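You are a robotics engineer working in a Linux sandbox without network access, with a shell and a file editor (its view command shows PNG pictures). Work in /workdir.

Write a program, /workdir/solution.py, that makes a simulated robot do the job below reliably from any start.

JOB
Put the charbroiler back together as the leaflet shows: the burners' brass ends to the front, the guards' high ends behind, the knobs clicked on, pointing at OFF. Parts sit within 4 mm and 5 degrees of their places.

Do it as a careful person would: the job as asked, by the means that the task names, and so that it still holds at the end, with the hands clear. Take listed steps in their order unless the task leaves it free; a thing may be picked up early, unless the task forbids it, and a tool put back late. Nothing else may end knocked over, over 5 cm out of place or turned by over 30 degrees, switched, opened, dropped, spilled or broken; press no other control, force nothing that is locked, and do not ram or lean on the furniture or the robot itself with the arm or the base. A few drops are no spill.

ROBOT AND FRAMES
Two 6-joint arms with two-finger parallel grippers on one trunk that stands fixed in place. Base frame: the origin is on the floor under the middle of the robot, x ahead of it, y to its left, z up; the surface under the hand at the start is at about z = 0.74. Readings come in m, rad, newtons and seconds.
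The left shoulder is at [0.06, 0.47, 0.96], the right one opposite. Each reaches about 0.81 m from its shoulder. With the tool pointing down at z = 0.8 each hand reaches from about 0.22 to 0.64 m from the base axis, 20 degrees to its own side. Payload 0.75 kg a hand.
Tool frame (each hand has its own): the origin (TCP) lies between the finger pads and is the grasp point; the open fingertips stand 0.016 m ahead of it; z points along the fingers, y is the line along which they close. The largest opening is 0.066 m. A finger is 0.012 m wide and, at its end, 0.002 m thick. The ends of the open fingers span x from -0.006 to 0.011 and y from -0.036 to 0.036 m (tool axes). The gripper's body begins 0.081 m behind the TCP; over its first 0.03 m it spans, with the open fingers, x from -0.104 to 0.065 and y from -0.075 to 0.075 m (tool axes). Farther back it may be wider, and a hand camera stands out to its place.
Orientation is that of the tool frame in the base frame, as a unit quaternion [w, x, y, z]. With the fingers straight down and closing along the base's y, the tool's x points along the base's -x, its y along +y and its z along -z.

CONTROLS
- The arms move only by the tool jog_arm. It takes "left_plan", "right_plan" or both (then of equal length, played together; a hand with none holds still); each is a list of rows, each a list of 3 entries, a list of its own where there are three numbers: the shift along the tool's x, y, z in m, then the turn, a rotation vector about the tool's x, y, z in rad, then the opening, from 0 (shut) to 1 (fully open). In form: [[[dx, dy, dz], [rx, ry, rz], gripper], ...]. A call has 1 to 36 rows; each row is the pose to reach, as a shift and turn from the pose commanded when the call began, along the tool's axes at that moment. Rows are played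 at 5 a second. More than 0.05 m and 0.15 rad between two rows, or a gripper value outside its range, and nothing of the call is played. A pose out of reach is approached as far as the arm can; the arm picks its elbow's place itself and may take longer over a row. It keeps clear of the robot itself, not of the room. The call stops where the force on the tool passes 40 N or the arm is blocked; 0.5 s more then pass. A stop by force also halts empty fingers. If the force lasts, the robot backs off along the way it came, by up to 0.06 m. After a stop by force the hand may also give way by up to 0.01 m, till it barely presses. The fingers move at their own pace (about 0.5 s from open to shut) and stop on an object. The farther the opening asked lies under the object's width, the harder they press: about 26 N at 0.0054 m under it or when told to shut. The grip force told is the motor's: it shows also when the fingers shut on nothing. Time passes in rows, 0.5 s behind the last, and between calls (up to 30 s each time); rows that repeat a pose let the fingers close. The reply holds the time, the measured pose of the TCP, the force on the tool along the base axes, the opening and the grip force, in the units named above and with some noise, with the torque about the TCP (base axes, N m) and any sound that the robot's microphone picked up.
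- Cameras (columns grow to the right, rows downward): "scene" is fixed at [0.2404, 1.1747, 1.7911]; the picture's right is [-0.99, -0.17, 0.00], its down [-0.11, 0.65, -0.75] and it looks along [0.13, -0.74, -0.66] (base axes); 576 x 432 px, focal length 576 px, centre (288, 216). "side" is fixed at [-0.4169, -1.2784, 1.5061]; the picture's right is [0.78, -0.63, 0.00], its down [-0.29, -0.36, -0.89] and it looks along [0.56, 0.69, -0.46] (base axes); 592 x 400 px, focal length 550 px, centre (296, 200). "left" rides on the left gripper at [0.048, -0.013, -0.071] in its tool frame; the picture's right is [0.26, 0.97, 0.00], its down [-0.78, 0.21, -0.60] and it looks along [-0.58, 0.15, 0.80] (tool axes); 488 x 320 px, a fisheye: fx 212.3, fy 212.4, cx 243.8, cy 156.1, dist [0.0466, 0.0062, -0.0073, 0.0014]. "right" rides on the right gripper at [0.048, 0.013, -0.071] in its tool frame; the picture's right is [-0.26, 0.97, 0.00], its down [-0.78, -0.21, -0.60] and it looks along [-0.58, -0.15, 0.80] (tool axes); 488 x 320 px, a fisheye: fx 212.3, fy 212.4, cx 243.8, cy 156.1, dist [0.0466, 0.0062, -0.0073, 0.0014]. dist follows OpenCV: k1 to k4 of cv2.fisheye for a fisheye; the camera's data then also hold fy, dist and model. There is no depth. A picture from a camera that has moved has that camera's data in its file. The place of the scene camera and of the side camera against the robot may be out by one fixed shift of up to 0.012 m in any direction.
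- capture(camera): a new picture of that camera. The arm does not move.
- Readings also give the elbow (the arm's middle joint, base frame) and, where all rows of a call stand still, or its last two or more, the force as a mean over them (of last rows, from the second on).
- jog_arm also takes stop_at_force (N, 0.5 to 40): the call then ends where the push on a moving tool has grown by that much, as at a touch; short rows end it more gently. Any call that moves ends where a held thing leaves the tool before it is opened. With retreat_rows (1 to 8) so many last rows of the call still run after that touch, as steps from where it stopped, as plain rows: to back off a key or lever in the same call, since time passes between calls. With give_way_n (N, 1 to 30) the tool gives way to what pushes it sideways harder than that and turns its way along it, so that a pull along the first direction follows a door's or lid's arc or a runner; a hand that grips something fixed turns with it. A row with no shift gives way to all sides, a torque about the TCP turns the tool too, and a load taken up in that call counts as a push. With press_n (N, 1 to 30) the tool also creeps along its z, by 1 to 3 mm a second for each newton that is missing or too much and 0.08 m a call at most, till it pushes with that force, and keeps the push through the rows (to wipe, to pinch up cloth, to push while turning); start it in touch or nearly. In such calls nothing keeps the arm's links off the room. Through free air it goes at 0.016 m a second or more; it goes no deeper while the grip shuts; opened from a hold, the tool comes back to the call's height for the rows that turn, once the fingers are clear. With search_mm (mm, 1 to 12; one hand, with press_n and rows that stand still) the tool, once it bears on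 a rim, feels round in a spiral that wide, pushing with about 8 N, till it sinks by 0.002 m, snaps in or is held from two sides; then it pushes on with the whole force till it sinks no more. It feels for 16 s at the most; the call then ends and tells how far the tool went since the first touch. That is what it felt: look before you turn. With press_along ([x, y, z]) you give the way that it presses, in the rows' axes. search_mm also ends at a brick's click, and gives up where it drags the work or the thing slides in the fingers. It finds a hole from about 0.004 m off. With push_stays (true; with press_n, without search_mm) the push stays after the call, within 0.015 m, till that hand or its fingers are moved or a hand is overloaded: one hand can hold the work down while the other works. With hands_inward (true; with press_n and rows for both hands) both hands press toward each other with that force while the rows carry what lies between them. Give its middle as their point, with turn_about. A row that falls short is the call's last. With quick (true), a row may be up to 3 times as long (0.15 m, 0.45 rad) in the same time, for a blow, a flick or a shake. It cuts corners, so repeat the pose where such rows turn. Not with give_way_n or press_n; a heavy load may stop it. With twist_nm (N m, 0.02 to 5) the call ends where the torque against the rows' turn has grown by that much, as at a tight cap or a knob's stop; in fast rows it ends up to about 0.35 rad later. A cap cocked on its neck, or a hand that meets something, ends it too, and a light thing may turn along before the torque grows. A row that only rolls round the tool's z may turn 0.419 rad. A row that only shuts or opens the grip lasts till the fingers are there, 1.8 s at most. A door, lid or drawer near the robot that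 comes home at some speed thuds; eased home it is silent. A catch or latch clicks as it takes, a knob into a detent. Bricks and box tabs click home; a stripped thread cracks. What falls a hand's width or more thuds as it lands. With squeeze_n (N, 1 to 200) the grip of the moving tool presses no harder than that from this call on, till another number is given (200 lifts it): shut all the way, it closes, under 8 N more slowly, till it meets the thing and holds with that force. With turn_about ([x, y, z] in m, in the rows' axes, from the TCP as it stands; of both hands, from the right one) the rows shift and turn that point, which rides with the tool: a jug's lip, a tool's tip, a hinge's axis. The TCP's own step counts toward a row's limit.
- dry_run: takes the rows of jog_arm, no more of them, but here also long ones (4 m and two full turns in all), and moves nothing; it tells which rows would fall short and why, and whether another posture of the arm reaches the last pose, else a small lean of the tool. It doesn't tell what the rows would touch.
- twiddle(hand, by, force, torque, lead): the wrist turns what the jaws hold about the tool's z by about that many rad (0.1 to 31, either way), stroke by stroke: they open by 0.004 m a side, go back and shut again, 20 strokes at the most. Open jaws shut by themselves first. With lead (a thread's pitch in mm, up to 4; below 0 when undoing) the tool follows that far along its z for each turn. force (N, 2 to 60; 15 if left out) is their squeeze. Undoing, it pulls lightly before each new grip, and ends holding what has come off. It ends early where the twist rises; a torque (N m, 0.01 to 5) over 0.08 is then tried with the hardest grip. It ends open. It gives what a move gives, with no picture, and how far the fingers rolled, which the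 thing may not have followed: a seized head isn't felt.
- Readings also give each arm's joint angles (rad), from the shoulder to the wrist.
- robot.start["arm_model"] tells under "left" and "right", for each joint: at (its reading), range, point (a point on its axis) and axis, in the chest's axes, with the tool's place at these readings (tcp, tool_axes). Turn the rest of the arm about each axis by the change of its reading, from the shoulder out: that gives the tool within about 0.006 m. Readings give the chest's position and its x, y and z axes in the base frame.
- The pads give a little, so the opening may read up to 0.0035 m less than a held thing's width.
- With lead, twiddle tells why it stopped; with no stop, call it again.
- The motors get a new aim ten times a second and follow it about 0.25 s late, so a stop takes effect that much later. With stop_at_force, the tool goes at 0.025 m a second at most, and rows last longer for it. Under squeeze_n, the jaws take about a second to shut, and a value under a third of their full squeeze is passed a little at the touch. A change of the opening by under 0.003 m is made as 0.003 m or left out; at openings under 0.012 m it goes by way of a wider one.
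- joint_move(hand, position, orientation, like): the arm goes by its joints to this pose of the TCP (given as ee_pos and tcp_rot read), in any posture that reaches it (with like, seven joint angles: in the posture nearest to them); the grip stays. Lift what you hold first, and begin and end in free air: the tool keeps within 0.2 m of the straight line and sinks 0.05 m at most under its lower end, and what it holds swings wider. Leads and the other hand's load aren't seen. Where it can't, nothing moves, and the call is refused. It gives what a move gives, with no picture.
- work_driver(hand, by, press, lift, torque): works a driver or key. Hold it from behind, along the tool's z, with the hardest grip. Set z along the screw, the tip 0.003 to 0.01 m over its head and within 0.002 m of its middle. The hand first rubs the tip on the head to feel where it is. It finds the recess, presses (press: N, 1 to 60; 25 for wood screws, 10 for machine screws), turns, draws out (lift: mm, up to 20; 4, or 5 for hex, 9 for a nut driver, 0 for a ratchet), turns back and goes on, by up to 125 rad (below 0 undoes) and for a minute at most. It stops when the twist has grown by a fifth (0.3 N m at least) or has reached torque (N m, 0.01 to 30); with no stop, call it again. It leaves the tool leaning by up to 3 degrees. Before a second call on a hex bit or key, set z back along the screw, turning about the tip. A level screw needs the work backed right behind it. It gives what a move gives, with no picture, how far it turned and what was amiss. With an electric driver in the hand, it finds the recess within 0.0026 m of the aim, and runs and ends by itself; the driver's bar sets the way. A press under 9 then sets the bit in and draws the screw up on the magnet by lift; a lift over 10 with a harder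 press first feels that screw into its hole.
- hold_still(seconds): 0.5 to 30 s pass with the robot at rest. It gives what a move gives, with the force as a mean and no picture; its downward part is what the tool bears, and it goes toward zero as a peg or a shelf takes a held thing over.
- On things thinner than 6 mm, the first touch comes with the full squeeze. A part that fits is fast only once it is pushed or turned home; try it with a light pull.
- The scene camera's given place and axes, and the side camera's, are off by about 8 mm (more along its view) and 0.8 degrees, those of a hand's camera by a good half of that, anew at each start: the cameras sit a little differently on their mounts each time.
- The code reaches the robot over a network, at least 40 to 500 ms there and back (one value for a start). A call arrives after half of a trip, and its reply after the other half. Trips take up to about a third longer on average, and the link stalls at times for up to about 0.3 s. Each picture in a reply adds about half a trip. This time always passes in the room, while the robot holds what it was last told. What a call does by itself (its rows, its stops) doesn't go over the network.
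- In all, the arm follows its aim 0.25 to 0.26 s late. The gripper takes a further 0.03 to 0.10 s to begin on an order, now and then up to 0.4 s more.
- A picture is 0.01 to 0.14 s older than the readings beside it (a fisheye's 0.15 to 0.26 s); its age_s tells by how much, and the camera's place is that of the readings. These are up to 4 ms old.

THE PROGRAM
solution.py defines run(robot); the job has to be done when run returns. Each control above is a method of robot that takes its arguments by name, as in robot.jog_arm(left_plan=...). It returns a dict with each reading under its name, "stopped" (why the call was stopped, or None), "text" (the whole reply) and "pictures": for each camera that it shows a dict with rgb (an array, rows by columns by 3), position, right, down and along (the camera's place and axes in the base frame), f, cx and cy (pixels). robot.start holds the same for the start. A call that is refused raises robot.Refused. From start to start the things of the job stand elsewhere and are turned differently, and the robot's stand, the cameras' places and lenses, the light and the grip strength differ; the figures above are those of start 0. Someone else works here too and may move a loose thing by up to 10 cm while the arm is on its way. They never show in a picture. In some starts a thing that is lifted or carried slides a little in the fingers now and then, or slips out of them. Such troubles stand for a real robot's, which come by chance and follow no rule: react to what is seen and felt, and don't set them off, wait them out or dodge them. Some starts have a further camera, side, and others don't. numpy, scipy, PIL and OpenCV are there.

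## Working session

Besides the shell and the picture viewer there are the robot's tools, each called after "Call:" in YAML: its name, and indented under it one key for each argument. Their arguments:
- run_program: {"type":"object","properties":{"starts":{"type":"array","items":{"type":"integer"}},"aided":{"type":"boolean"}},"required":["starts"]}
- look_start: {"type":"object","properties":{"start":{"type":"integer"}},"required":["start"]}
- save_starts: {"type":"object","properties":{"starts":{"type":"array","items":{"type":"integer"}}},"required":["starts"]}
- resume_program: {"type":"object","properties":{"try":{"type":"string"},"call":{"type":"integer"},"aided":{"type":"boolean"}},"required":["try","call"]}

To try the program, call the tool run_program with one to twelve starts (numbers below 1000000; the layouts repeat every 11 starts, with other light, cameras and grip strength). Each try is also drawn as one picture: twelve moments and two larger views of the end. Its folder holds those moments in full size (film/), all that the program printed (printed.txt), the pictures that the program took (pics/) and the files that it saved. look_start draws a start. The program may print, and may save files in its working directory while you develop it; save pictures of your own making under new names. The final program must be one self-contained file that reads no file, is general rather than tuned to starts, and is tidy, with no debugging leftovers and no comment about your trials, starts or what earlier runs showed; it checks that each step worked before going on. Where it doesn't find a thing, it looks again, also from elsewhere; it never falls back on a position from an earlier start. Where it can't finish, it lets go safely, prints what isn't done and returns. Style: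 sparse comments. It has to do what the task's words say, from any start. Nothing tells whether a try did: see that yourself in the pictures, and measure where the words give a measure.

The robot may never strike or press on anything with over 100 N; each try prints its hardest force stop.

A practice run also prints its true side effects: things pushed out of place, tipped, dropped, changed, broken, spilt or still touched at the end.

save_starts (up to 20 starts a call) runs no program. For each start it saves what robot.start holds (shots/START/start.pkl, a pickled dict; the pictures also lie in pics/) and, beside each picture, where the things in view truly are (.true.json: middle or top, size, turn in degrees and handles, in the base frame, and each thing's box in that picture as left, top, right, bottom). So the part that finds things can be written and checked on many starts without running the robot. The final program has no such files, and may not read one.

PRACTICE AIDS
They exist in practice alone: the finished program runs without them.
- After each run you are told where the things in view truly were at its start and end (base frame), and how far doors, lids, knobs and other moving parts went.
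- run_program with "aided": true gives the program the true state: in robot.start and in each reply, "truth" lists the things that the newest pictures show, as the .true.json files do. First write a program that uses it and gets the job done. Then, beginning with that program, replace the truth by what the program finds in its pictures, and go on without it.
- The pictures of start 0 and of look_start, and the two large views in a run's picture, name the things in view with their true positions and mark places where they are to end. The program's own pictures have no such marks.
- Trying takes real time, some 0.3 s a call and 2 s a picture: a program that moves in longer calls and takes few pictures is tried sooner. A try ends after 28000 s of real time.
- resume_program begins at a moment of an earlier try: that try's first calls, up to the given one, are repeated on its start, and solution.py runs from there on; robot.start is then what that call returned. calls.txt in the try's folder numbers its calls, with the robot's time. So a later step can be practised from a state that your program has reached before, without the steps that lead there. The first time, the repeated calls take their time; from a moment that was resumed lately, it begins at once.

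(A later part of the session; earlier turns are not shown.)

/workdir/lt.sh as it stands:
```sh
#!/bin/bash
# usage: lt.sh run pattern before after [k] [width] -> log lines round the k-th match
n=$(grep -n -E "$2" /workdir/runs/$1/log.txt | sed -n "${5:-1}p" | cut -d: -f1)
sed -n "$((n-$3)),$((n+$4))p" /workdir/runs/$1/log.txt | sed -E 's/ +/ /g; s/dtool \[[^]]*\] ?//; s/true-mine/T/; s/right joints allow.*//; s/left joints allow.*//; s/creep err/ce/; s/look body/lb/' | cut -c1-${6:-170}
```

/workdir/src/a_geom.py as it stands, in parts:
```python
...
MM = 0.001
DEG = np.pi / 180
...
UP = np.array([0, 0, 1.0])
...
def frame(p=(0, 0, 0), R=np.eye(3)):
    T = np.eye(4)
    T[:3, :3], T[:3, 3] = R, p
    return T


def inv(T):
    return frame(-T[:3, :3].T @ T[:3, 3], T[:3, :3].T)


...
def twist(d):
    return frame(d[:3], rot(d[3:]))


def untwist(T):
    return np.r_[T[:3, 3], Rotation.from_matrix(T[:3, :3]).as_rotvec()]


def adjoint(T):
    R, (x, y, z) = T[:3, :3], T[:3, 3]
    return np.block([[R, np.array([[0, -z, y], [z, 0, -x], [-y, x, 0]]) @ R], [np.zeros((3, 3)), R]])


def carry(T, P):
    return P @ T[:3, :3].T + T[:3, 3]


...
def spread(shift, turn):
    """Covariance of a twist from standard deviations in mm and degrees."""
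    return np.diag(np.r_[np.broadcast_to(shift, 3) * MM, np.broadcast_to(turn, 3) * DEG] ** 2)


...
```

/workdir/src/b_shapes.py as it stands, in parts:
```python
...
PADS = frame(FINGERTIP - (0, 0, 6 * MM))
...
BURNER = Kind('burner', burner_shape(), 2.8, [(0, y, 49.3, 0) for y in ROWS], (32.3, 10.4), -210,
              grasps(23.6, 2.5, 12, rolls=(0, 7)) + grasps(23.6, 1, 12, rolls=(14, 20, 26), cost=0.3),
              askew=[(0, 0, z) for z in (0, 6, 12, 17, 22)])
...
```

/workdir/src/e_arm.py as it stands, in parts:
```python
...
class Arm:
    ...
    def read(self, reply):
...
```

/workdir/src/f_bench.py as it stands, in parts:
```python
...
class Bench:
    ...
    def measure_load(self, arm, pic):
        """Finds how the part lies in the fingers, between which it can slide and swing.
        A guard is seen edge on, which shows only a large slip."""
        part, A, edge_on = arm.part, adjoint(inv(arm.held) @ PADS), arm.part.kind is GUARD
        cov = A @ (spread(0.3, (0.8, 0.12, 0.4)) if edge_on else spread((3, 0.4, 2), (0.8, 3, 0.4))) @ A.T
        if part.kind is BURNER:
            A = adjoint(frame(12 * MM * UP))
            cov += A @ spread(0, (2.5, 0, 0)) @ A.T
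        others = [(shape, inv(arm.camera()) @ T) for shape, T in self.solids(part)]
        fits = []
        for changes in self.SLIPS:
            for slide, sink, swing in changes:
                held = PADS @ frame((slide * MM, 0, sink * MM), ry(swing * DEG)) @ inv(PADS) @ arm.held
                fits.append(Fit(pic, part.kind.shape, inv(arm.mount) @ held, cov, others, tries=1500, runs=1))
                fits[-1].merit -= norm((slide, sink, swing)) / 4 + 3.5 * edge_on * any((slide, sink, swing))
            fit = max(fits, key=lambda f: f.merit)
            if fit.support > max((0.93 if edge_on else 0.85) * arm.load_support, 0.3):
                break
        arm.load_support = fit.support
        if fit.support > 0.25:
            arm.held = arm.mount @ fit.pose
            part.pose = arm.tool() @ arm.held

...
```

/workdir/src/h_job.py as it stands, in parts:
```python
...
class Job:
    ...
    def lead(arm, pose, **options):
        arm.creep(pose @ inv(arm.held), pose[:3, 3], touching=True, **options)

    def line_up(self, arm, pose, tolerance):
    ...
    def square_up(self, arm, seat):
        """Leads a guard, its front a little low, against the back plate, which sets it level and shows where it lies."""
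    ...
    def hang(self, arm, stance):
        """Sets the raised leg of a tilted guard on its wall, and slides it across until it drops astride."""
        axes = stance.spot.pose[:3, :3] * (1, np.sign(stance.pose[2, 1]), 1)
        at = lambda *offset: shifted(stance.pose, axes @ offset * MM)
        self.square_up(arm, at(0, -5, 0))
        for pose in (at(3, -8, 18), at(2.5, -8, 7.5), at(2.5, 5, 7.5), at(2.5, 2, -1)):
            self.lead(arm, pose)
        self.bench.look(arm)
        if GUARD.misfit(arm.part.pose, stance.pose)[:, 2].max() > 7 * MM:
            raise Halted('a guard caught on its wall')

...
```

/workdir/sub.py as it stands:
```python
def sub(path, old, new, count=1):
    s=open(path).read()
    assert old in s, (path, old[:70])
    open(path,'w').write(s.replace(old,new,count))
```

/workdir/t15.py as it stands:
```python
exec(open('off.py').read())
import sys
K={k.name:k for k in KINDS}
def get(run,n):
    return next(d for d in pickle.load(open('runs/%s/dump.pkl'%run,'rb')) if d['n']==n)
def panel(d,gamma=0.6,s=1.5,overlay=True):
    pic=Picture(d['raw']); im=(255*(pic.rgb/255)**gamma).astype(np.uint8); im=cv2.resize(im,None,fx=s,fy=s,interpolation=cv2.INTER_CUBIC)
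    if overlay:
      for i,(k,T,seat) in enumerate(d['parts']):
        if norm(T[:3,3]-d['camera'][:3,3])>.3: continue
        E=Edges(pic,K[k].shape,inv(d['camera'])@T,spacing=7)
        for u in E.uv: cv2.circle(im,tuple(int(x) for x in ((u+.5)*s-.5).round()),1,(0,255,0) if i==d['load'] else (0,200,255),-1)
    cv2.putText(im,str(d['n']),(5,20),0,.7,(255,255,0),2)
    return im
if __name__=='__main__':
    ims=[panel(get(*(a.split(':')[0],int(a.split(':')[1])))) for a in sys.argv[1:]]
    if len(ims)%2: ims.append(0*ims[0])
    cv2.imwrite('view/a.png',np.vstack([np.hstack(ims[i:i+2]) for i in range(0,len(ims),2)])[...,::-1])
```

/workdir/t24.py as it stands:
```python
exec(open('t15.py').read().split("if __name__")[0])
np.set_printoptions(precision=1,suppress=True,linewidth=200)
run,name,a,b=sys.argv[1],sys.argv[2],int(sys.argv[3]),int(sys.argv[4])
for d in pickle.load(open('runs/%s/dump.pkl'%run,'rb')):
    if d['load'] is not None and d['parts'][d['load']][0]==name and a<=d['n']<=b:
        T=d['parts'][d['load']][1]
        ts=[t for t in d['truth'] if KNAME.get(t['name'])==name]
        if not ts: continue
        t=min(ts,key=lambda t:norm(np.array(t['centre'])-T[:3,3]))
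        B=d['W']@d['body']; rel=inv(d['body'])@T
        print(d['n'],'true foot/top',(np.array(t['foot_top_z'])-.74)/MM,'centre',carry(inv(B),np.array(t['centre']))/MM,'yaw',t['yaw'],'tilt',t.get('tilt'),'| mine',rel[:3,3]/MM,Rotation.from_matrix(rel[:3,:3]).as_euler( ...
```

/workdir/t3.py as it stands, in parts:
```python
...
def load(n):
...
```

```bash
cd /workdir && python3 t24.py 025_start27 guard 640 664 | cut -c1-150; python3 t24.py 025_start23 guard 730 744 | cut -c1-150; python3 t15.py 025_start27:648 025_start27:654 025_start23:732 025_start23:734
```

```text
643 true foot/top [ 50. 132.] centre [-64.3 520.7  91. ] yaw -103.0 tilt 0 | mine [-63.2 520.8  48.5] [ -0.4  -0.  -12.7]
645 true foot/top [182. 269.] centre [-13.3 163.7 226. ] yaw -90.0 tilt 6 | mine [-12.9 159.6 183. ] [-6.   0.5 -0.4]
648 true foot/top [174. 269.] centre [ -9.3 171.7 221. ] yaw -90.0 tilt 6 | mine [ -6.8 166.  179.1] [-7.3 -2.3 -0.2]
650 true foot/top [177. 269.] centre [ -8.3 171.7 223. ] yaw -89.0 tilt 5 | mine [ -6.7 165.5 180.4] [-7.3 -1.6 -0.2]
652 true foot/top [175. 268.] centre [ -9.3 172.7 221. ] yaw -89.0 tilt 4 | mine [ -6.5 165.2 179. ] [-7.7 -2.1  0.1]
654 true foot/top [178. 270.] centre [ -9.3 172.7 224. ] yaw -89.0 tilt 3 | mine [ -6.8 165.3 181.5] [-7.4 -1.9 -0.2]
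660 true foot/top [158. 240.] centre [  1.7 159.7 199. ] yaw -88.0 tilt 0 | mine [  3.9 154.4 155.6] [-4.9 -0.8  0.3]
663 true foot/top [181. 266.] centre [-11.3 164.7 224. ] yaw -89.0 tilt 2 | mine [ -9.8 162.9 179.9] [-2.1 -0.2  0.5]
730 true foot/top [131. 219.] centre [-206.2   -0.1  175. ] yaw 0.0 tilt 1 | mine [-208.2    1.3  133.7] [-0.3 -0.7 89.7]
732 true foot/top [181. 266.] centre [ -10.7 -163.5  224. ] yaw -90.0 tilt 6 | mine [ -13.1 -157.4  183.2] [6.2 0.2 0.1]
734 true foot/top [173. 265.] centre [  -5.7 -173.5  219. ] yaw -90.0 tilt 7 | mine [  -7.3 -165.6  178.8] [ 8.3 -1.4 -0. ]
740 true foot/top [157. 240.] centre [   3.3 -164.4  198. ] yaw -92.0 tilt 3 | mine [   2.2 -161.4  157.3] [ 3.1 -1.  -1.2]
743 true foot/top [115. 213.] centre [-206.2   -3.1  164. ] yaw 0.0 tilt 4 | mine [-209.2   -5.5  123.4] [ 1.   4.3 90.6]
```

View /workdir/view/a.png

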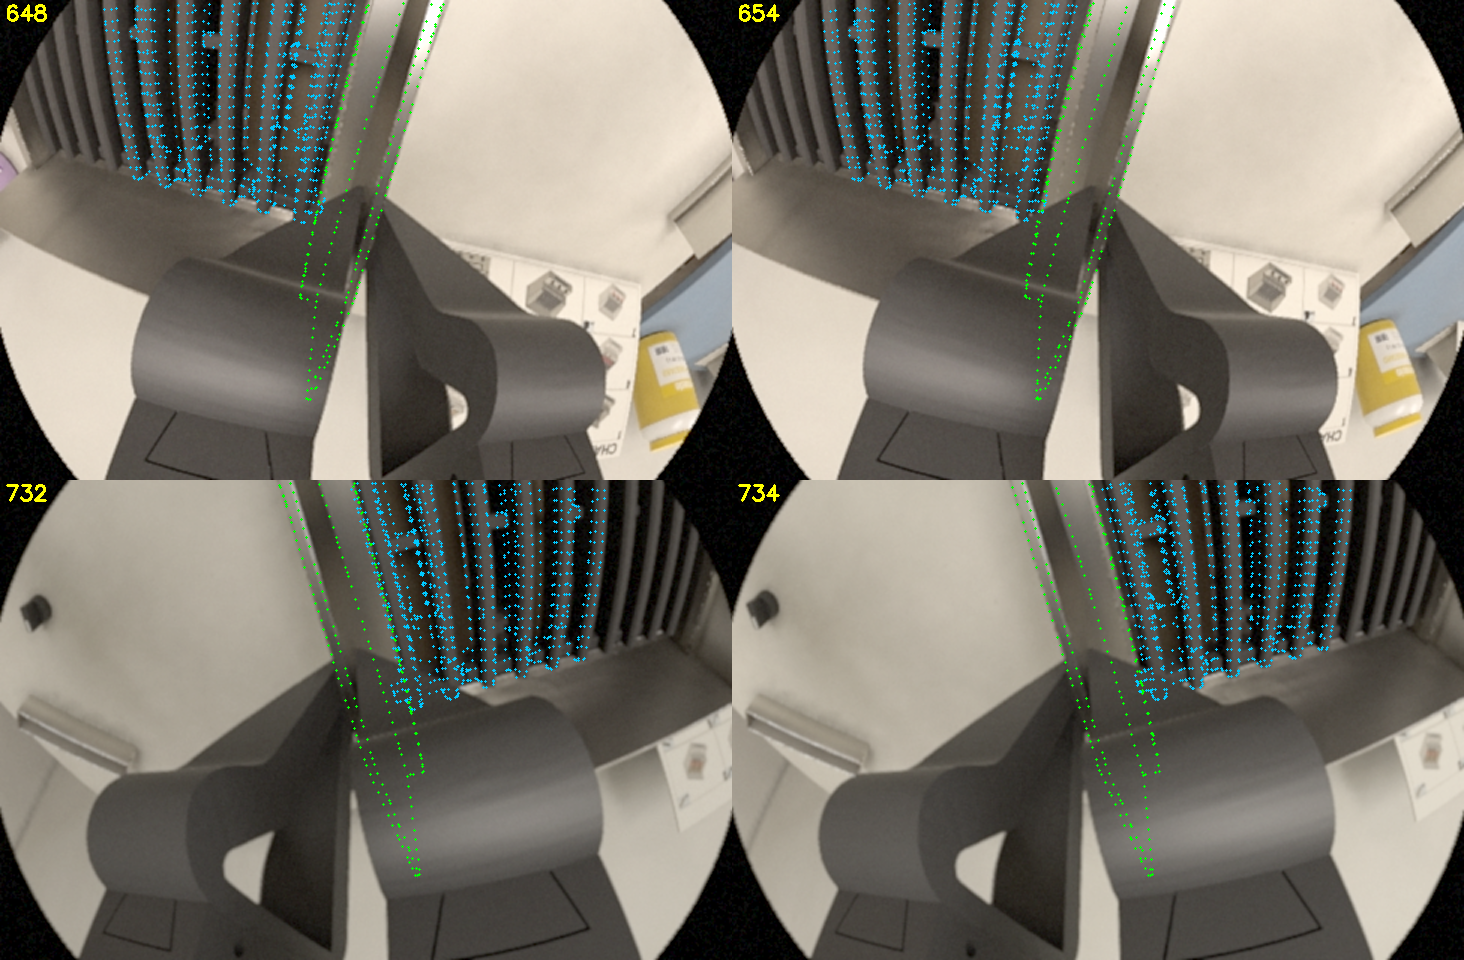

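```bash
cd /workdir && cat > t29.py <<'EOF'
exec(open('t15.py').read().split("if __name__")[0])
np.set_printoptions(precision=1,suppress=True,linewidth=200)
R={}
for f in sorted(glob.glob('runs/02[345]*/dump.pkl')):
    last=None
    for d in pickle.load(open(f,'rb')):
        if d['load'] is None: last=None; continue
        k=d['parts'][d['load']][0]; H=d['held']; G=inv(H)
        y=carry(G,PADS[:3,3])[1]/MM; s=np.sign(G[1,1])
        w=round(d['opening']/MM/8)
        aside={'grate':15 if w<3 else 0,'trough':21}.get(k,0)
        sg=np.sign(y) if aside else 1
        R.setdefault((k,w,'first' if last is None else 'later'),[]).append(((abs(y)-aside) if aside else y,sg*s*np.arcsin(G[2,1])/DEG,s*np.arcsin(G[0,1])/DEG,d['opening']/MM)); last=1
for k in sorted(R):
    v=np.array(R[k]); print(k,len(v),'mean',v.mean(0),'sd',v.std(0),'max',np.abs(v).max(0))
EOF
python3 t29.py
```

```text
('burner', 3, 'first') 45 mean [ 0.   3.2 -0.1 22.7] sd [ 0.5 13.9  0.2  0.2] max [ 1.8 27.3  0.4 23.1]
('burner', 3, 'later') 252 mean [-0.2  6.  -0.1 22.7] sd [ 0.8 15.3  0.3  0.2] max [ 1.9 28.1  0.9 23.1]
('grate', 1, 'first') 17 mean [ 0.1 -0.1  0.  10.9] sd [0.2 0.3 0.1 0. ] max [ 0.4  0.6  0.3 10.9]
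('grate', 1, 'later') 129 mean [ 0.1 -0.2 -0.  10.9] sd [0.2 0.5 0.2 0. ] max [ 0.7  1.7  0.8 10.9]
('grate', 5, 'first') 19 mean [-0.   0.2 -0.1 40.9] sd [0.2 0.3 0.2 0.1] max [ 0.3  0.9  0.3 41. ]
('grate', 5, 'later') 85 mean [-0.1  0.1 -0.1 40.9] sd [0.3 0.8 0.2 0. ] max [ 1.1  2.   0.5 40.9]
('guard', 0, 'first') 19 mean [-0.1  0.   0.1  2.6] sd [0.2 0.2 0.2 0.1] max [0.6 0.4 0.4 2.7]
('guard', 0, 'later') 114 mean [-0.1 -0.2  0.1  2.6] sd [0.6 2.6 0.7 0.2] max [1.5 6.6 2.1 3.5]
('knob', 1, 'first') 5 mean [ 0.1 -0.1 -0.1 10.9] sd [0.1 0.4 0.  0.1] max [ 0.2  0.6  0.1 11. ]
('knob', 1, 'later') 16 mean [ 0.   0.3 -0.1 10.9] sd [0.1 0.6 0.2 0.1] max [ 0.2  1.7  0.4 11.1]
('knob', 4, 'first') 1 mean [ -1.2  -0.  -89.9  32.8] sd [0. 0. 0. 0.] max [ 1.2  0.  89.9 32.8]
('knob', 4, 'later') 4 mean [ -1.    0.  -89.8  32.8] sd [0.1 0.1 0.1 0. ] max [ 1.1  0.1 89.9 32.8]
('radiant', 6, 'first') 38 mean [-0.   0.1  0.  51.7] sd [0.1 0.4 0.2 0.1] max [ 0.3  0.8  0.6 52. ]
('radiant', 6, 'later') 225 mean [-0.   0.2  0.1 51.7] sd [0.1 0.5 0.2 0.1] max [ 0.2  2.4  0.6 52. ]
('trough', 0, 'first') 2 mean [ 0.2 -0.3  0.1  2.5] sd [0.  0.1 0.  0. ] max [0.2 0.4 0.2 2.5]
('trough', 0, 'later') 16 mean [ 0.1 -0.7  0.4  2.5] sd [0.2 0.3 0.2 0. ] max [0.4 1.4 0.8 2.5]
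```

```bash
cd /workdir && cat > e1.py <<'EOF'
from sub import sub
B,G,H,F,E=['src/%s.py'%n for n in 'b_shapes g_plan h_job f_bench e_arm'.split()]
sub(F,'''        cov = A @ (spread(0.3, (0.8, 0.12, 0.4)) if edge_on else spread((3, 0.4, 2), (0.8, 3, 0.4))) @ A.T
        if part.kind is BURNER:
            A = adjoint(frame(12 * MM * UP))
            cov += A @ spread(0, (2.5, 0, 0)) @ A.T
''','''        cov = A @ (spread(0.2, 0.12) if edge_on else spread((3, 0.4, 2), (0.6, 3, 0.3))) @ A.T
        slip = untwist(inv(PADS) @ arm.held @ inv(arm.taken) @ PADS) * (1, 0, 1, 0, 1, 0)
        last = PADS @ twist(slip) @ inv(PADS) @ arm.taken
        if part.kind is BURNER:
            A, last = adjoint(frame(12 * MM * UP)), arm.held
            cov += A @ spread(0, (2.5, 0, 0)) @ A.T
''')
sub(F,"@ inv(PADS) @ arm.held\n                fits.append","@ inv(PADS) @ last\n                fits.append")
sub(H,'''        self.square_up(arm, at(0, -5, 0))
        for pose in (at(3, -8, 18), at(2.5, -8, 7.5), at(2.5, 5, 7.5), at(2.5, 2, -1)):
''','''        self.square_up(arm, at(0, -3, 0))
        self.lead(arm, at(2, -4, 20))
        self.line_up(arm, at(0, -4, 17), MM)
        for pose in (at(0.5, -4, 8), at(0.5, 4, 8), at(1, 2, -1)):
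''')
EOF
python3 e1.py; ./lt.sh 025_start24 "keeps catching" 62 14 1 200 | grep -v "^ *[0-9]* ce"
```

```text
 617 PLAN grate [537. 111. 904.] cost 1.0 0.2s seat 1 l p40 r-1 o-2 w10 t0 z0 op5.0 h50
 619 lb n816 s0.62 | load s0.47/3 d[ 0.3 0. 0.3 0.2 0.9 -0. ] | x12.8 y-13.2,-11.9 z47.0,51.6 T [ 1.7 -0.6 -1.6] yaw -0.3
 624 lb n591 s0.59 | load s0.50/3 d[ 1. 0.1 -0.5 -0.3 -1.8 -0.1] | x-0.9 y-0.5,1.0 z20.1,9.3 T [ 1.6 -0.8 -1.9] yaw -0.4
 629 lb n586 s0.60 | load s0.50/3 d[-0.7 -0.1 0.8 -0.3 1.9 -0. ] | x0.9 y-1.0,-0.2 z7.2,15.7 T [ 0.7 -0.9 -0.7] yaw -0.2
 632 lb n602 s0.60 | load s0.47/3 d[ 0.7 0.1 -0.7 0. -2. -0.1] | x-0.5 y-1.3,0.5 z20.7,10.4 T [ 1.2 -1.3 -1.8] yaw -0.4
 634 lb n596 s0.60 | load s0.49/3 d[ 0. -0. -0.2 0. -0.1 -0.1] | x-0.2 y-1.4,0.9 z14.8,12.5 T [ 1.3 -1.3 -1.9] yaw -0.6
 636 lb n564 s0.61 | load s0.49/3 d[-0.8 -0. 1.2 0.2 1.1 -0. ] | x0.6 y-0.4,0.9 z2.1,8.1 T [ 0.9 -0.8 -0.3] yaw -0.3
 642 lb n839 s0.57 
 642 measure grate True n527 s0.70 d [ 1.1 -1.5 0.1 -0.3 -0.3 0.2] T [ 1.2 -0.6 0.7] yaw -0.2
 642 SITS grate [ 1.1 -1.5 0. 0. 0. 0.2] T [ 1.1 -0.6 0.7] yaw -0.2
 642 PLAN grate [ 227. -361. 740.] cost 3.1 0.2s seat 2 r p32 r0 o-0 w10 t11 z0 op5.0 h50 | r p32 r0 o-0 w10 t0 z0 op5.0 h26
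 646 lb n0 s0.00 
 646 measure grate True n847 s0.77 d [ 0.9 -0.7 0. 0. 0. 0.1] T [-1.2 -0.2 0.2] yaw -0.6
 648 lb n0 s0.00 
 648 measure grate True n817 s0.74 d [-0. -0.3 0. 0. 0. 0.1] T [-1.2 0.1 0.2] yaw -0.6
 652 fingers 0.0 -> 13.0 F33 moved [-0.1 0.9 -0.4 -0.3 0.2 -0.7]
 655 lb n0 s0.00 | load s0.62/3 d[ 2.1 -0.2 -0.8 0.3 -0.6 -0. ] T [-2.9 -0.7 -0.9] yaw -0.1
 655 PLAN grate [ 226. -359. 792.] cost 0.2 0.2s seat 2 r p33 r0 o-2 w10 t0 z0 op5.0 h26
 660 lb n562 s0.68 | load s0.61/3 d[-0.5 -0. -0.1 -0.1 0.1 0. ] | x-0.5 y-3.6,-4.1 z22.9,22.2 T [-0.3 -1.3 -1.8] yaw 0.1
 665 lb n569 s0.69 | load s0.64/3 d[-0.8 -0.1 -0.2 -0.1 0.2 0. ] | x-0.7 y-0.2,-2.3 z20.3,18.6 T [ 0.8 -0.8 -0.7] yaw 0.5
 668 lb n522 s0.66 | load s0.61/3 d[ 0.1 0. 0.1 0.1 -0.2 -0. ] | x0.1 y-0.4,-0.8 z16.4,14.4 T [ 0.9 -1.5 -0.6] yaw 0.1
 670 lb n500 s0.67 | load s0.59/3 d[-0.6 -0. 0. -0.1 2. -0. ] | x0.3 y-1.0,-0.2 z1.8,12.0 T [ 1.4 -1.4 -0.1] yaw -0.2
 675 lb n565 s0.65 | load s0.62/3 d[-0.1 0. -0.1 -0.1 0.2 0. ] | x-1.7 y2.1,1.7 z15.9,17.8 T [ 1. -1. -1.1] yaw 0.1
 677 lb n507 s0.64 | load s0.62/3 d[-0.1 -0.1 0. 0.1 -3.7 0.1] | x-2.3 y1.1,1.0 z13.5,1.3 T [ 0.9 -1. -0.6] yaw 0.0
 679 lb n524 s0.68 | load s0.60/3 d[-0.1 -0. 0. 0.1 -0.2 -0. ] | x-0.2 y-1.1,-1.8 z17.2,12.3 T [ 1.1 -0.9 0. ] yaw 0.2
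 680 lb n521 s0.67 | load s0.59/3 d[ 0.1 0. 0.1 0. -0.1 -0. ] | x0.1 y-1.1,-1.8 z17.8,12.8 T [ 0.9 -0.9 0.4] yaw 0.2
 681 lb n512 s0.67 | load s0.58/3 d[ 1. -0. 0.9 -0. 0.4 0.1] | x1.7 y-0.8,-1.8 z16.9,13.8 T [ 0.3 -1.1 0.4] yaw 0.2
 686 lb n514 s0.67 | load s0.62/3 d[-0.5 0. -0.6 0.1 -0.6 -0.1] | x-1.9 y-1.4,-1.7 z19.0,10.4 T [ 0.7 -0.9 -0.9] yaw 0.0
 688 lb n530 s0.67 | load s0.60/3 d[-0.9 0.1 -0.4 -0.6 0.3 0. ] | x0.9 y-0.5,-2.4 z10.3,11.1 T [ 1.3 -0.9 0.1] yaw 0.4
 693 lb n527 s0.64 | load s0.60/3 d[-0. -0.1 0.1 -0. 0. -0.1] | x0.2 y0.4,-0.6 z14.9,13.4 T [ 0.9 -1.2 -0.4] yaw 0.2
 694 lb n511 s0.65 | load s0.61/3 d[ 0.1 -0. 0. -0. -0. -0. ] | x0.2 y0.3,-0.6 z15.0,13.2 T [ 0.9 -1.3 -0.4] yaw 0.2
 695 lb n512 s0.66 | load s0.60/3 d[-0.1 -0. -0. -0. 0. -0. ] | x0.1 y0.3,-0.6 z14.9,13.2 T [ 1. -1.3 -0.3] yaw 0.2
 696 lb n510 s0.66 | load s0.61/3 d[ 0. -0. 0. -0. -0. -0.] | x0.2 y0.3,-0.5 z14.8,13.1 T [ 0.9 -1.3 -0.2] yaw 0.2
 698 lb n487 s0.68 | load s0.58/3 d[ 0.1 -0.1 0.3 0.7 1.9 0. ] | x0.0 y-0.2,0.0 z1.8,9.2 T [ 1.5 -1.1 0.3] yaw -0.1
 698 TROUBLE a grate keeps catching on its seat
 699 PLAN grate [543. -71. 902.] cost 1.2 0.1s seat 2 r p32 r0 o0 w10 t0 z0 op5.0 h26
 701 lb n651 s0.67 | load s0.63/3 d[ 0.2 0.1 -0.3 -0.2 -0.2 0.1] | x2.5 y0.8,-1.8 z24.0,22.0 T [ 1.6 -1.5 -0.2] yaw -0.4
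 704 lb n525 s0.65 | load s0.61/3 d[ 0.6 0.1 0.2 0.1 -0.2 -0. ] | x0.4 y0.2,0.2 z16.1,14.7 T [ 0.7 -1.3 -0.6] yaw -0.0
 706 lb n491 s0.64 | load s0.58/3 d[-0.2 -0. 0.1 0.3 -0.2 0.1] | x-0.6 y-0.8,-0.1 z3.0,3.0 T [ 0.8 -1.6 -0.2] yaw -0.2
 712 lb n728 s0.69 
 712 measure grate True n941 s0.60 d [0. 0.7 1.2 0.6 0.1 0.2] T [ 1.1 -1.6 -0.4] yaw -0.2
 712 SITS grate [0. 0.7 0. 0. 0. 0.2] T [ 1.1 -1.7 0.7] yaw -0.2
 712 PLAN grate [ 608. -341. 740.] cost inf 0.1s seat None 
```

```bash
cd /workdir && ./lt.sh 025_start24 "TROUBLE.*slipped" 14 1 1 200 | grep -v "^ *[0-9]* ce"; echo;  ./lt.sh 025_start28 "TROUBLE.*slipped" 22 16 1 200 | grep -v "^ *[0-9]* ce"
```

```text
 802 measure grate True n870 s0.40 d [-6.8 0.6 0. 0. 0. -0.3] T [-32.6 -0.4 0.2] yaw 0.4
 804 lb n0 s0.00 
 804 measure grate True n820 s0.45 d [ 0.2 -0.2 0. 0. 0. 0.1] T [-32.8 -0.2 0.2] yaw 0.3
 809 fingers 0.0 -> 10.9 F33 moved [-0. 0.1 -0.1 -0. -0. -0.1]
 812 lb n39 s0.92 | load s0.54/3 d[ 0.5 -0.3 2.7 -0.2 -14. 0.3] T [-29.1 0.6 -8.2] yaw 0.2
 812 PLAN grate [ 480. -401. 784.] cost 0.6 0.1s seat 4 r p54 r0 o15 w10 t0 z0 op2.5 h26
 815 lb n527 s0.73 | load s0.39/12 d[ 2.1 0.3 -1.5 1.2 26.2 -0.4] | x-10.5 y-1.0,2.8 z99.2,-10.8 T [-26. 1.5 12.8] yaw -1.0
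 815 PLAN grate [553. -10. 900.] cost 17.6 1.4s seat 4 r p28 r1 o17 w10 t0 z0 op5.0 h50 | r p-40 r0 o-0 w41 t0 z0 op2.5 h50 | r p-40 r0 o-0 w41 t0 z0 op5.0 h26
 816 !! jog_arm stopped in row 25 (right hand): the held thing left the tool; the commanded pose is now the measured one 
 816 TROUBLE a grate slipped out of the fingers

 722 RAKE grate (array([-30., -1., -0.]), 0.056, True) [24, 4]
 725 lb n252 s0.69 
 725 measure grate True n968 s0.76 d [-0. 0.7 0. 0. 0. -0.3] T [ 0.7 -0.9 0.2] yaw 0.0
 732 lb n128 s0.61 
 732 measure grate True n1059 s0.71 d [12. 1.3 0. 0. 0. -0.1] T [ 0.7 -0.7 0.2] yaw 0.1
 732 PLAN grate [ 619. -331. 740.] cost 6.0 0.2s seat 4 r p40 r0 o-25 w10 t-11 z0 op5.0 h50 | r p40 r0 o-25 w10 t0 z0 op5.0 h26
 735 lb n95 s0.79 
 735 measure grate True n887 s0.62 d [ 0.7 -0.4 0. 0. 0. 0.1] T [ 0. -0.4 0.2] yaw -0.0
 737 lb n88 s0.80 
 737 measure grate True n816 s0.61 d [-0. -0.5 0. 0. 0. -0.1] T [0.1 0.1 0.2] yaw 0.1
 744 fingers 0.0 -> 12.1 F28 moved [ 0.2 -0.2 0.3 0. 0.1 0.2]
 747 lb n105 s0.78 | load s0.56/3 d[ -2.2 -0.4 6.7 0. -13.1 0.2] T [-3.9 0.2 -0.3] yaw 3.3
 747 PLAN grate [ 619. -335. 776.] cost 0.0 0.1s seat 4 r p53 r0 o-28 w10 t0 z0 op5.0 h26
 748 !! jog_arm stopped in row 18 (right hand): the held thing left the tool; the commanded pose is now the measured one 
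 748 TROUBLE a grate slipped out of the fingers
 754 lb n467 s0.61 
 759 lb n954 s0.65 
 761 lb n752 s0.65 
 763 lb n355 s0.66 
 765 lb n162 s0.76 
 765 search 1 found; missing {} [('grate', array([ 540., -285.]), 'T [ 1.7 -0.2 0.2] yaw 0.4')]
 765 PLAN grate [ 540. -285. 740.] cost 3.1 0.7s seat 4 r p40 r0 o0 w41 t-6 z0 op5.0 h50 | r p40 r0 o0 w41 t0 z0 op5.0 h26
 769 lb n156 s0.87 
 769 measure grate True n1186 s0.51 d [1.6 0.1 0. 0. 0. 0.1] T [ 0.1 -0.3 0.2] yaw 0.3
 771 lb n121 s0.87 
 771 measure grate True n1024 s0.57 d [-0.3 0.2 0. 0. 0. -0.1] T [ 0.4 -0.4 0.2] yaw 0.4
 774 fingers 0.0 -> 41.4 F28 moved [ 0.8 -0.8 0.7 0.1 0.1 -0.1]
```

```bash
cd /workdir && ls && wc -l src/* && cat build.sh && cat dev/dbg.py
```

```text
arm1.py
ba0.pkl
ba0.py
ba1.pkl
ba1.py
ba2.pkl
ba2.py
ba3.pkl
ba3.py
build.sh
cal.pkl
cam.py
dev
e1.py
fba.pkl
fba.py
gen1.py
gen2.py
lag.py
lg.sh
lr.sh
lt.sh
mont.py
o1.txt
o2.txt
off.py
pics
runs
scan.py
shots
solution.py
src
start0
sub.py
t.py
t1.py
t10.py
t11.py
t12.py
t13.py
t14.py
t15.py
t16.py
t17.py
t18.py
t19.py
t2.py
t20.py
t21.py
t22.py
t23.py
t24.py
t25.py
t26.py
t27.py
t28.py
t29.py
t3.py
t4.py
t5.py
t6.py
t7.py
t8.py
t9.py
view
zoom.py
  173 src/a_geom.py
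  172 src/b_shapes.py
  215 src/c_vision.py
  101 src/d_search.py
  304 src/e_arm.py
  248 src/f_bench.py
  323 src/g_plan.py
  379 src/h_job.py
 1915 total
#!/bin/bash
# usage: build.sh [extra files appended for experiments]
cd /workdir; cat src/*.py "$@" > solution.py; python -c "import ast;ast.parse(open('solution.py').read())"; wc -l solution.py


# ======== development hooks
import pickle, time, traceback
np.set_printoptions(precision=1, suppress=True, linewidth=200)
KNAME = {'tube burner': 'burner', 'flame radiant': 'radiant', 'cast iron grate': 'grate', 'splash guard': 'guard', 'grease trough': 'trough', 'gas knob': 'knob'}
class Spy:
    def __init__(s, robot): s.r, s.start, s.Refused, s.n, s.truth, s.last, s.t = robot, robot.start, robot.Refused, 0, robot.start.get('truth'), robot.start, 0
    def __getattr__(s, name):
        def call(**kw):
            s.n += 1
            r = getattr(s.r, name)(**kw)
            if name == 'capture': s.truth, s.raw = r.get('truth'), r['pictures'][kw['camera']]
            else:
                s.last, s.t = r, r.get('time_s', s.t)
                extra = [l for l in r['text'].split('\n') if any(w in l.lower() for w in ('sound', 'heard', 'click', 'thud', 'reach', 'short', 'left the', 'slid'))]
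                if r.get('stopped') or extra or len(kw) > 1 and name == 'jog_arm': log('!!', name, r.get('stopped'), ' / '.join(l for l in r['text'].split('\n') if not l.startswith(('left_', 'right_', 'chest', 'time_s')))[:330])
            return r
        return call
SPY = None; W = np.eye(4); DUMP = []; JOB = None
def log(*a): print('%4d' % SPY.n, *a, flush=True, file=OUT)
def true_poses():
    return [(KNAME[t['name']], flat(t['centre'][0], t['centre'][1], (t['yaw'] + (0 if t['name'] == 'grease trough' else 90)) * DEG, t['foot_top_z'][0]), t) for t in SPY.truth or [] if t['name'] in KNAME]
def versus(part):
    c = [(norm((inv(W) @ T)[:3, 3] - part.pose[:3, 3]), inv(W) @ T, t) for k, T, t in true_poses() if k == part.kind.name]
    if not c: return ''
    d, T, t = min(c, key=lambda x: x[0])
    if d > .06: return 'true: none near'
    T = min((T @ u for u in part.kind.turns), key=lambda U: norm(U - part.pose))
    mid = carry(part.pose, (part.kind.shape.low + part.kind.shape.high) / 2)
    e = (np.r_[T[:2, 3], t['centre'][2]] - mid) @ rz(yaw_of(part.pose))
    return 'true-mine %s yaw %.1f' % (e / MM, wrap(yaw_of(T) - yaw_of(part.pose)) / DEG)
def desc(s):
    G = s.grasp; rel = inv(s.spot.pose) @ s.pose
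    return '%s p%.0f r%.0f o%.0f w%.0f t%.0f z%.0f op%.1f h%.0f' % (s.arm.hand[0], np.arcsin(G[2, 0]) / DEG, np.arcsin(G[2, 1]) / DEG, carry(G, FINGERTIP - (0, 0, .004))[0] / MM, s.width / MM, np.arcsin(rel[2, 1]) / DEG, rel[2, 3] / MM, (s.opening - s.width) / 2 / MM, s.hover / MM)
def hook(cls, name):
    def deco(f):
        old = getattr(cls, name); setattr(cls, name, lambda *a, **k: f(old, *a, **k))
    return deco
def tw(T): d = untwist(T); return np.r_[d[:3] / MM, d[3:] / DEG]
FITS = []
@hook(Fit, '__init__')
def _(old, s, pic, shape, guess, cov, *a, **k):
    old(s, pic, shape, guess, cov, *a, **k); FITS.append((shape, s, guess)); del FITS[:-30]
@hook(Job, 'survey')
def _(old, job):
    global W, JOB
    JOB = job; old(job); b = job.bench
    log('survey', {k.name: b.missing(k) for k in KINDS if b.missing(k)}, 'body', b.body[:2, 3] / MM, '%.2f' % (yaw_of(b.body) / DEG), 'cpu %.0f' % time.process_time())
    tr = [(KNAME[t['name']], np.array(t['centre'][:2])) for t in SPY.start.get('truth') or [] if t['name'] in KNAME]
    if tr:
        pairs = [(p.pose[:2, 3], min((c for k, c in tr if k == p.kind.name), key=lambda c: norm(c - p.pose[:2, 3]), default=np.zeros(2))) for p in b.parts]
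        A, B = map(np.array, zip(*[(a, c) for a, c in pairs if norm(a - c) < .03]))
        a, c = A - A.mean(0), B - B.mean(0); yaw = np.arctan2((a[:, 0] * c[:, 1] - a[:, 1] * c[:, 0]).sum(), (a * c).sum())
        W = frame(np.r_[B.mean(0) - rz(yaw)[:2, :2] @ A.mean(0), 0], rz(yaw))
        log('W', tw(W), 'rms %.1f' % (np.sqrt(((A @ W[:2, :2].T + W[:2, 3] - B) ** 2).mean()) / MM), 'true body', (W @ b.body)[:2, 3] / MM, '%.2f' % (yaw_of(W @ b.body) / DEG))
TARGET = None
@hook(Bench, 'look')
def _(old, b, arm, *a, **k):
    before, held = arm.tool(), arm.held; del FITS[:]
    v = old(b, arm, *a, **k)
    f = [f for s, f, g in FITS if s is BODY]
    txt = 'look ' + ('body n%d s%.2f' % (f[-1].count, f[-1].support) if f else '') + ' dtool %s' % tw(inv(before) @ arm.tool())
    if arm.part:
        f = [f for s, f, g in FITS if s is arm.part.kind.shape]
        if f: txt += ' | load s%.2f/%d d%s' % (arm.load_support, len(f), tw(inv(PADS) @ arm.held @ inv(held) @ PADS))
        if TARGET is not None: m = arm.part.kind.misfit(arm.part.pose, TARGET) / MM; txt += ' | x%.1f y%.1f,%.1f z%.1f,%.1f' % (m[:, 0].mean(), *m[:, 1], *m[:, 2])
        txt += ' ' + versus(arm.part)
    log(txt)
    DUMP.append(dict(n=SPY.n, raw=SPY.raw, hand=arm.hand, q=arm.q, camera=v.camera, cov=v.cov, mount=arm.mount, opening=arm.opening, held=arm.held, load=b.parts.index(arm.part) if arm.part else None, body=b.body, parts=[(p.kind.name, p.pose, p.seat) for p in b.parts], truth=SPY.truth, W=W))
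    return v
@hook(Bench, 'measure')
def _(old, b, part, *a, **k):
    before = part.pose; del FITS[:]
    ok = old(b, part, *a, **k); f = max((f for s, f, g in FITS if s is part.kind.shape), key=lambda f: f.merit)
    log('measure', part.kind.name, bool(ok), 'n%d s%.2f' % (f.count, f.support), 'd', tw(inv(before) @ part.pose), versus(part)); return ok
@hook(Plan, '__init__')
def _(old, P, b, part, *a, **k):
    t = time.process_time(); old(P, b, part, *a, **k)
    log('PLAN', part.kind.name, (part.pose[:3, 3] / MM).round(), 'cost %.1f %.1fs' % (P.cost, time.process_time() - t), 'seat', P.steps[-1].spot.seat if P.steps else None, ' | '.join(desc(s) for s in P.steps))
@hook(Job, 'put')
def _(old, job, stance, *a):
    global TARGET
    TARGET = stance.pose
    try: return old(job, stance, *a)
    finally: TARGET = None
@hook(Arm, 'set_fingers')
def _(old, arm, w):
    before = arm.tool(); old(arm, w)
    if w == 0 or arm.part: log('fingers %.1f -> %.1f' % (w / MM, arm.opening / MM), 'F%.0f' % SPY.last[arm.hand + '_gripper_force'], 'moved', tw(inv(before) @ arm.tool()))
@hook(Arm, 'creep')
def _(old, arm, goal, point=None, *a, **k):
    old(arm, goal, point, *a, **k)
    p = goal[:3, 3] if point is None else point
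    if VERBOSE: log('  creep err', (carry(arm.tool() @ inv(goal), p) - p) / MM, untwist(arm.tool() @ inv(goal))[3:] / DEG)
MOVES = []
@hook(Arm, 'move')
def _(old, arm, path, pace=FAST, touching=False):
    q0, c0, side = arm.q, unchain(arm.command), arm.play.side
    try: old(arm, path, pace, touching)
    except Halted: snap('halt', hand=arm.hand, q0=q0, path=path); raise
    MOVES.append(dict(n=SPY.n, t=SPY.t, hand=arm.hand, q0=q0, c0=c0, side0=side, side=arm.play.side, path=np.array(path), c=unchain(arm.command), q=arm.q, pace=pace, rest=0, free=not touching, load=arm.part and arm.part.kind.name, held=arm.held, force=SPY.last[arm.hand + '_wrist_force']))
@hook(Rake, '__init__')
def _(old, r, b, part):
    old(r, b, part); log('RAKE', part.kind.name, (r.shift / MM, r.opening, r.lengthwise) if r.tools else None, [round(np.arccos(-T[2, 2]) / DEG) for T in r.tools])
def snap(why, **more):
    b = JOB.bench
    arms = [{k: v for k, v in a.__dict__.items() if k not in ('robot', 'play', 'part', 'sights')} for a in b.arms]
    SNAPS.append(dict(n=SPY.n, why=why, body=b.body, far=b.far, wide=b.wide, parts=[(p.kind.name, p.pose, p.seat, p.level, p.home) for p in b.parts], arms=arms, loads=[b.parts.index(a.part) if a.part in b.parts else None for a in b.arms], **more))
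SNAPS = []
old_route = find_route
def find_route(bench, arm, goal, *a, **k):
    t = time.process_time()
    try: r = old_route(bench, arm, goal, *a, **k)
    except Halted: snap('route', hand=arm.hand, goal=goal); raise
    if time.process_time() - t > 3: log('slow route %.1f' % (time.process_time() - t))
    return r
@hook(Job, 'recover')
def _(old, job, trouble):
    log('TROUBLE', trouble); snap('trouble'); old(job, trouble)
@hook(Job, 'sits')
def _(old, job, part, arm):
    wanted = part.pose; ok = old(job, part, arm)
    log('SITS' if ok else 'MISSEATED', part.kind.name, tw(inv(wanted) @ part.pose), versus(part)); return ok
@hook(Job, 'advance')
def _(old, job, kind):
    snap('advance'); old(job, kind)
@hook(Bench, 'search_table')
def _(old, b, *a, **k):
    n = len(b.parts); old(b, *a, **k)
    log('search', len(b.parts) - n, 'found; missing', {k.name: b.missing(k) for k in KINDS if b.missing(k)}, [(p.kind.name, (p.pose[:2, 3] / MM).round(), versus(p)) for p in b.parts[n:]] if n else '')
@hook(Job, 'install')
def _(old, job, kind):
    return old(job, kind) if not ONLY or kind.name in ONLY else True
def report():
    if not JOB or JOB.bench.body is None: return
    b = JOB.bench
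    print('seated', ''.join(str(sum(p.seat is not None for p in b.parts if p.kind is k)) for k in KINDS), 'calls', SPY.n, 'sim %.0f cpu %.0f' % (SPY.t, time.process_time()))
ONLY = ()
VERBOSE = True
main = run
def run(robot):
    global SPY
    SPY = Spy(robot)
    global OUT
    OUT = open('log.txt', 'w')
    try: main(SPY)
    except Exception: print(traceback.format_exc()[-600:]); log(traceback.format_exc())
    log('END sim %.0f s cpu %.0f s' % (SPY.t, time.process_time()))
    report(); pickle.dump(dict(snaps=SNAPS, start={k: v for k, v in robot.start.items() if k != 'pictures'}, W=W), open('snaps.pkl', 'wb'))
    pickle.dump(DUMP, open('dump.pkl', 'wb')); pickle.dump(MOVES, open('moves.pkl', 'wb'))
```

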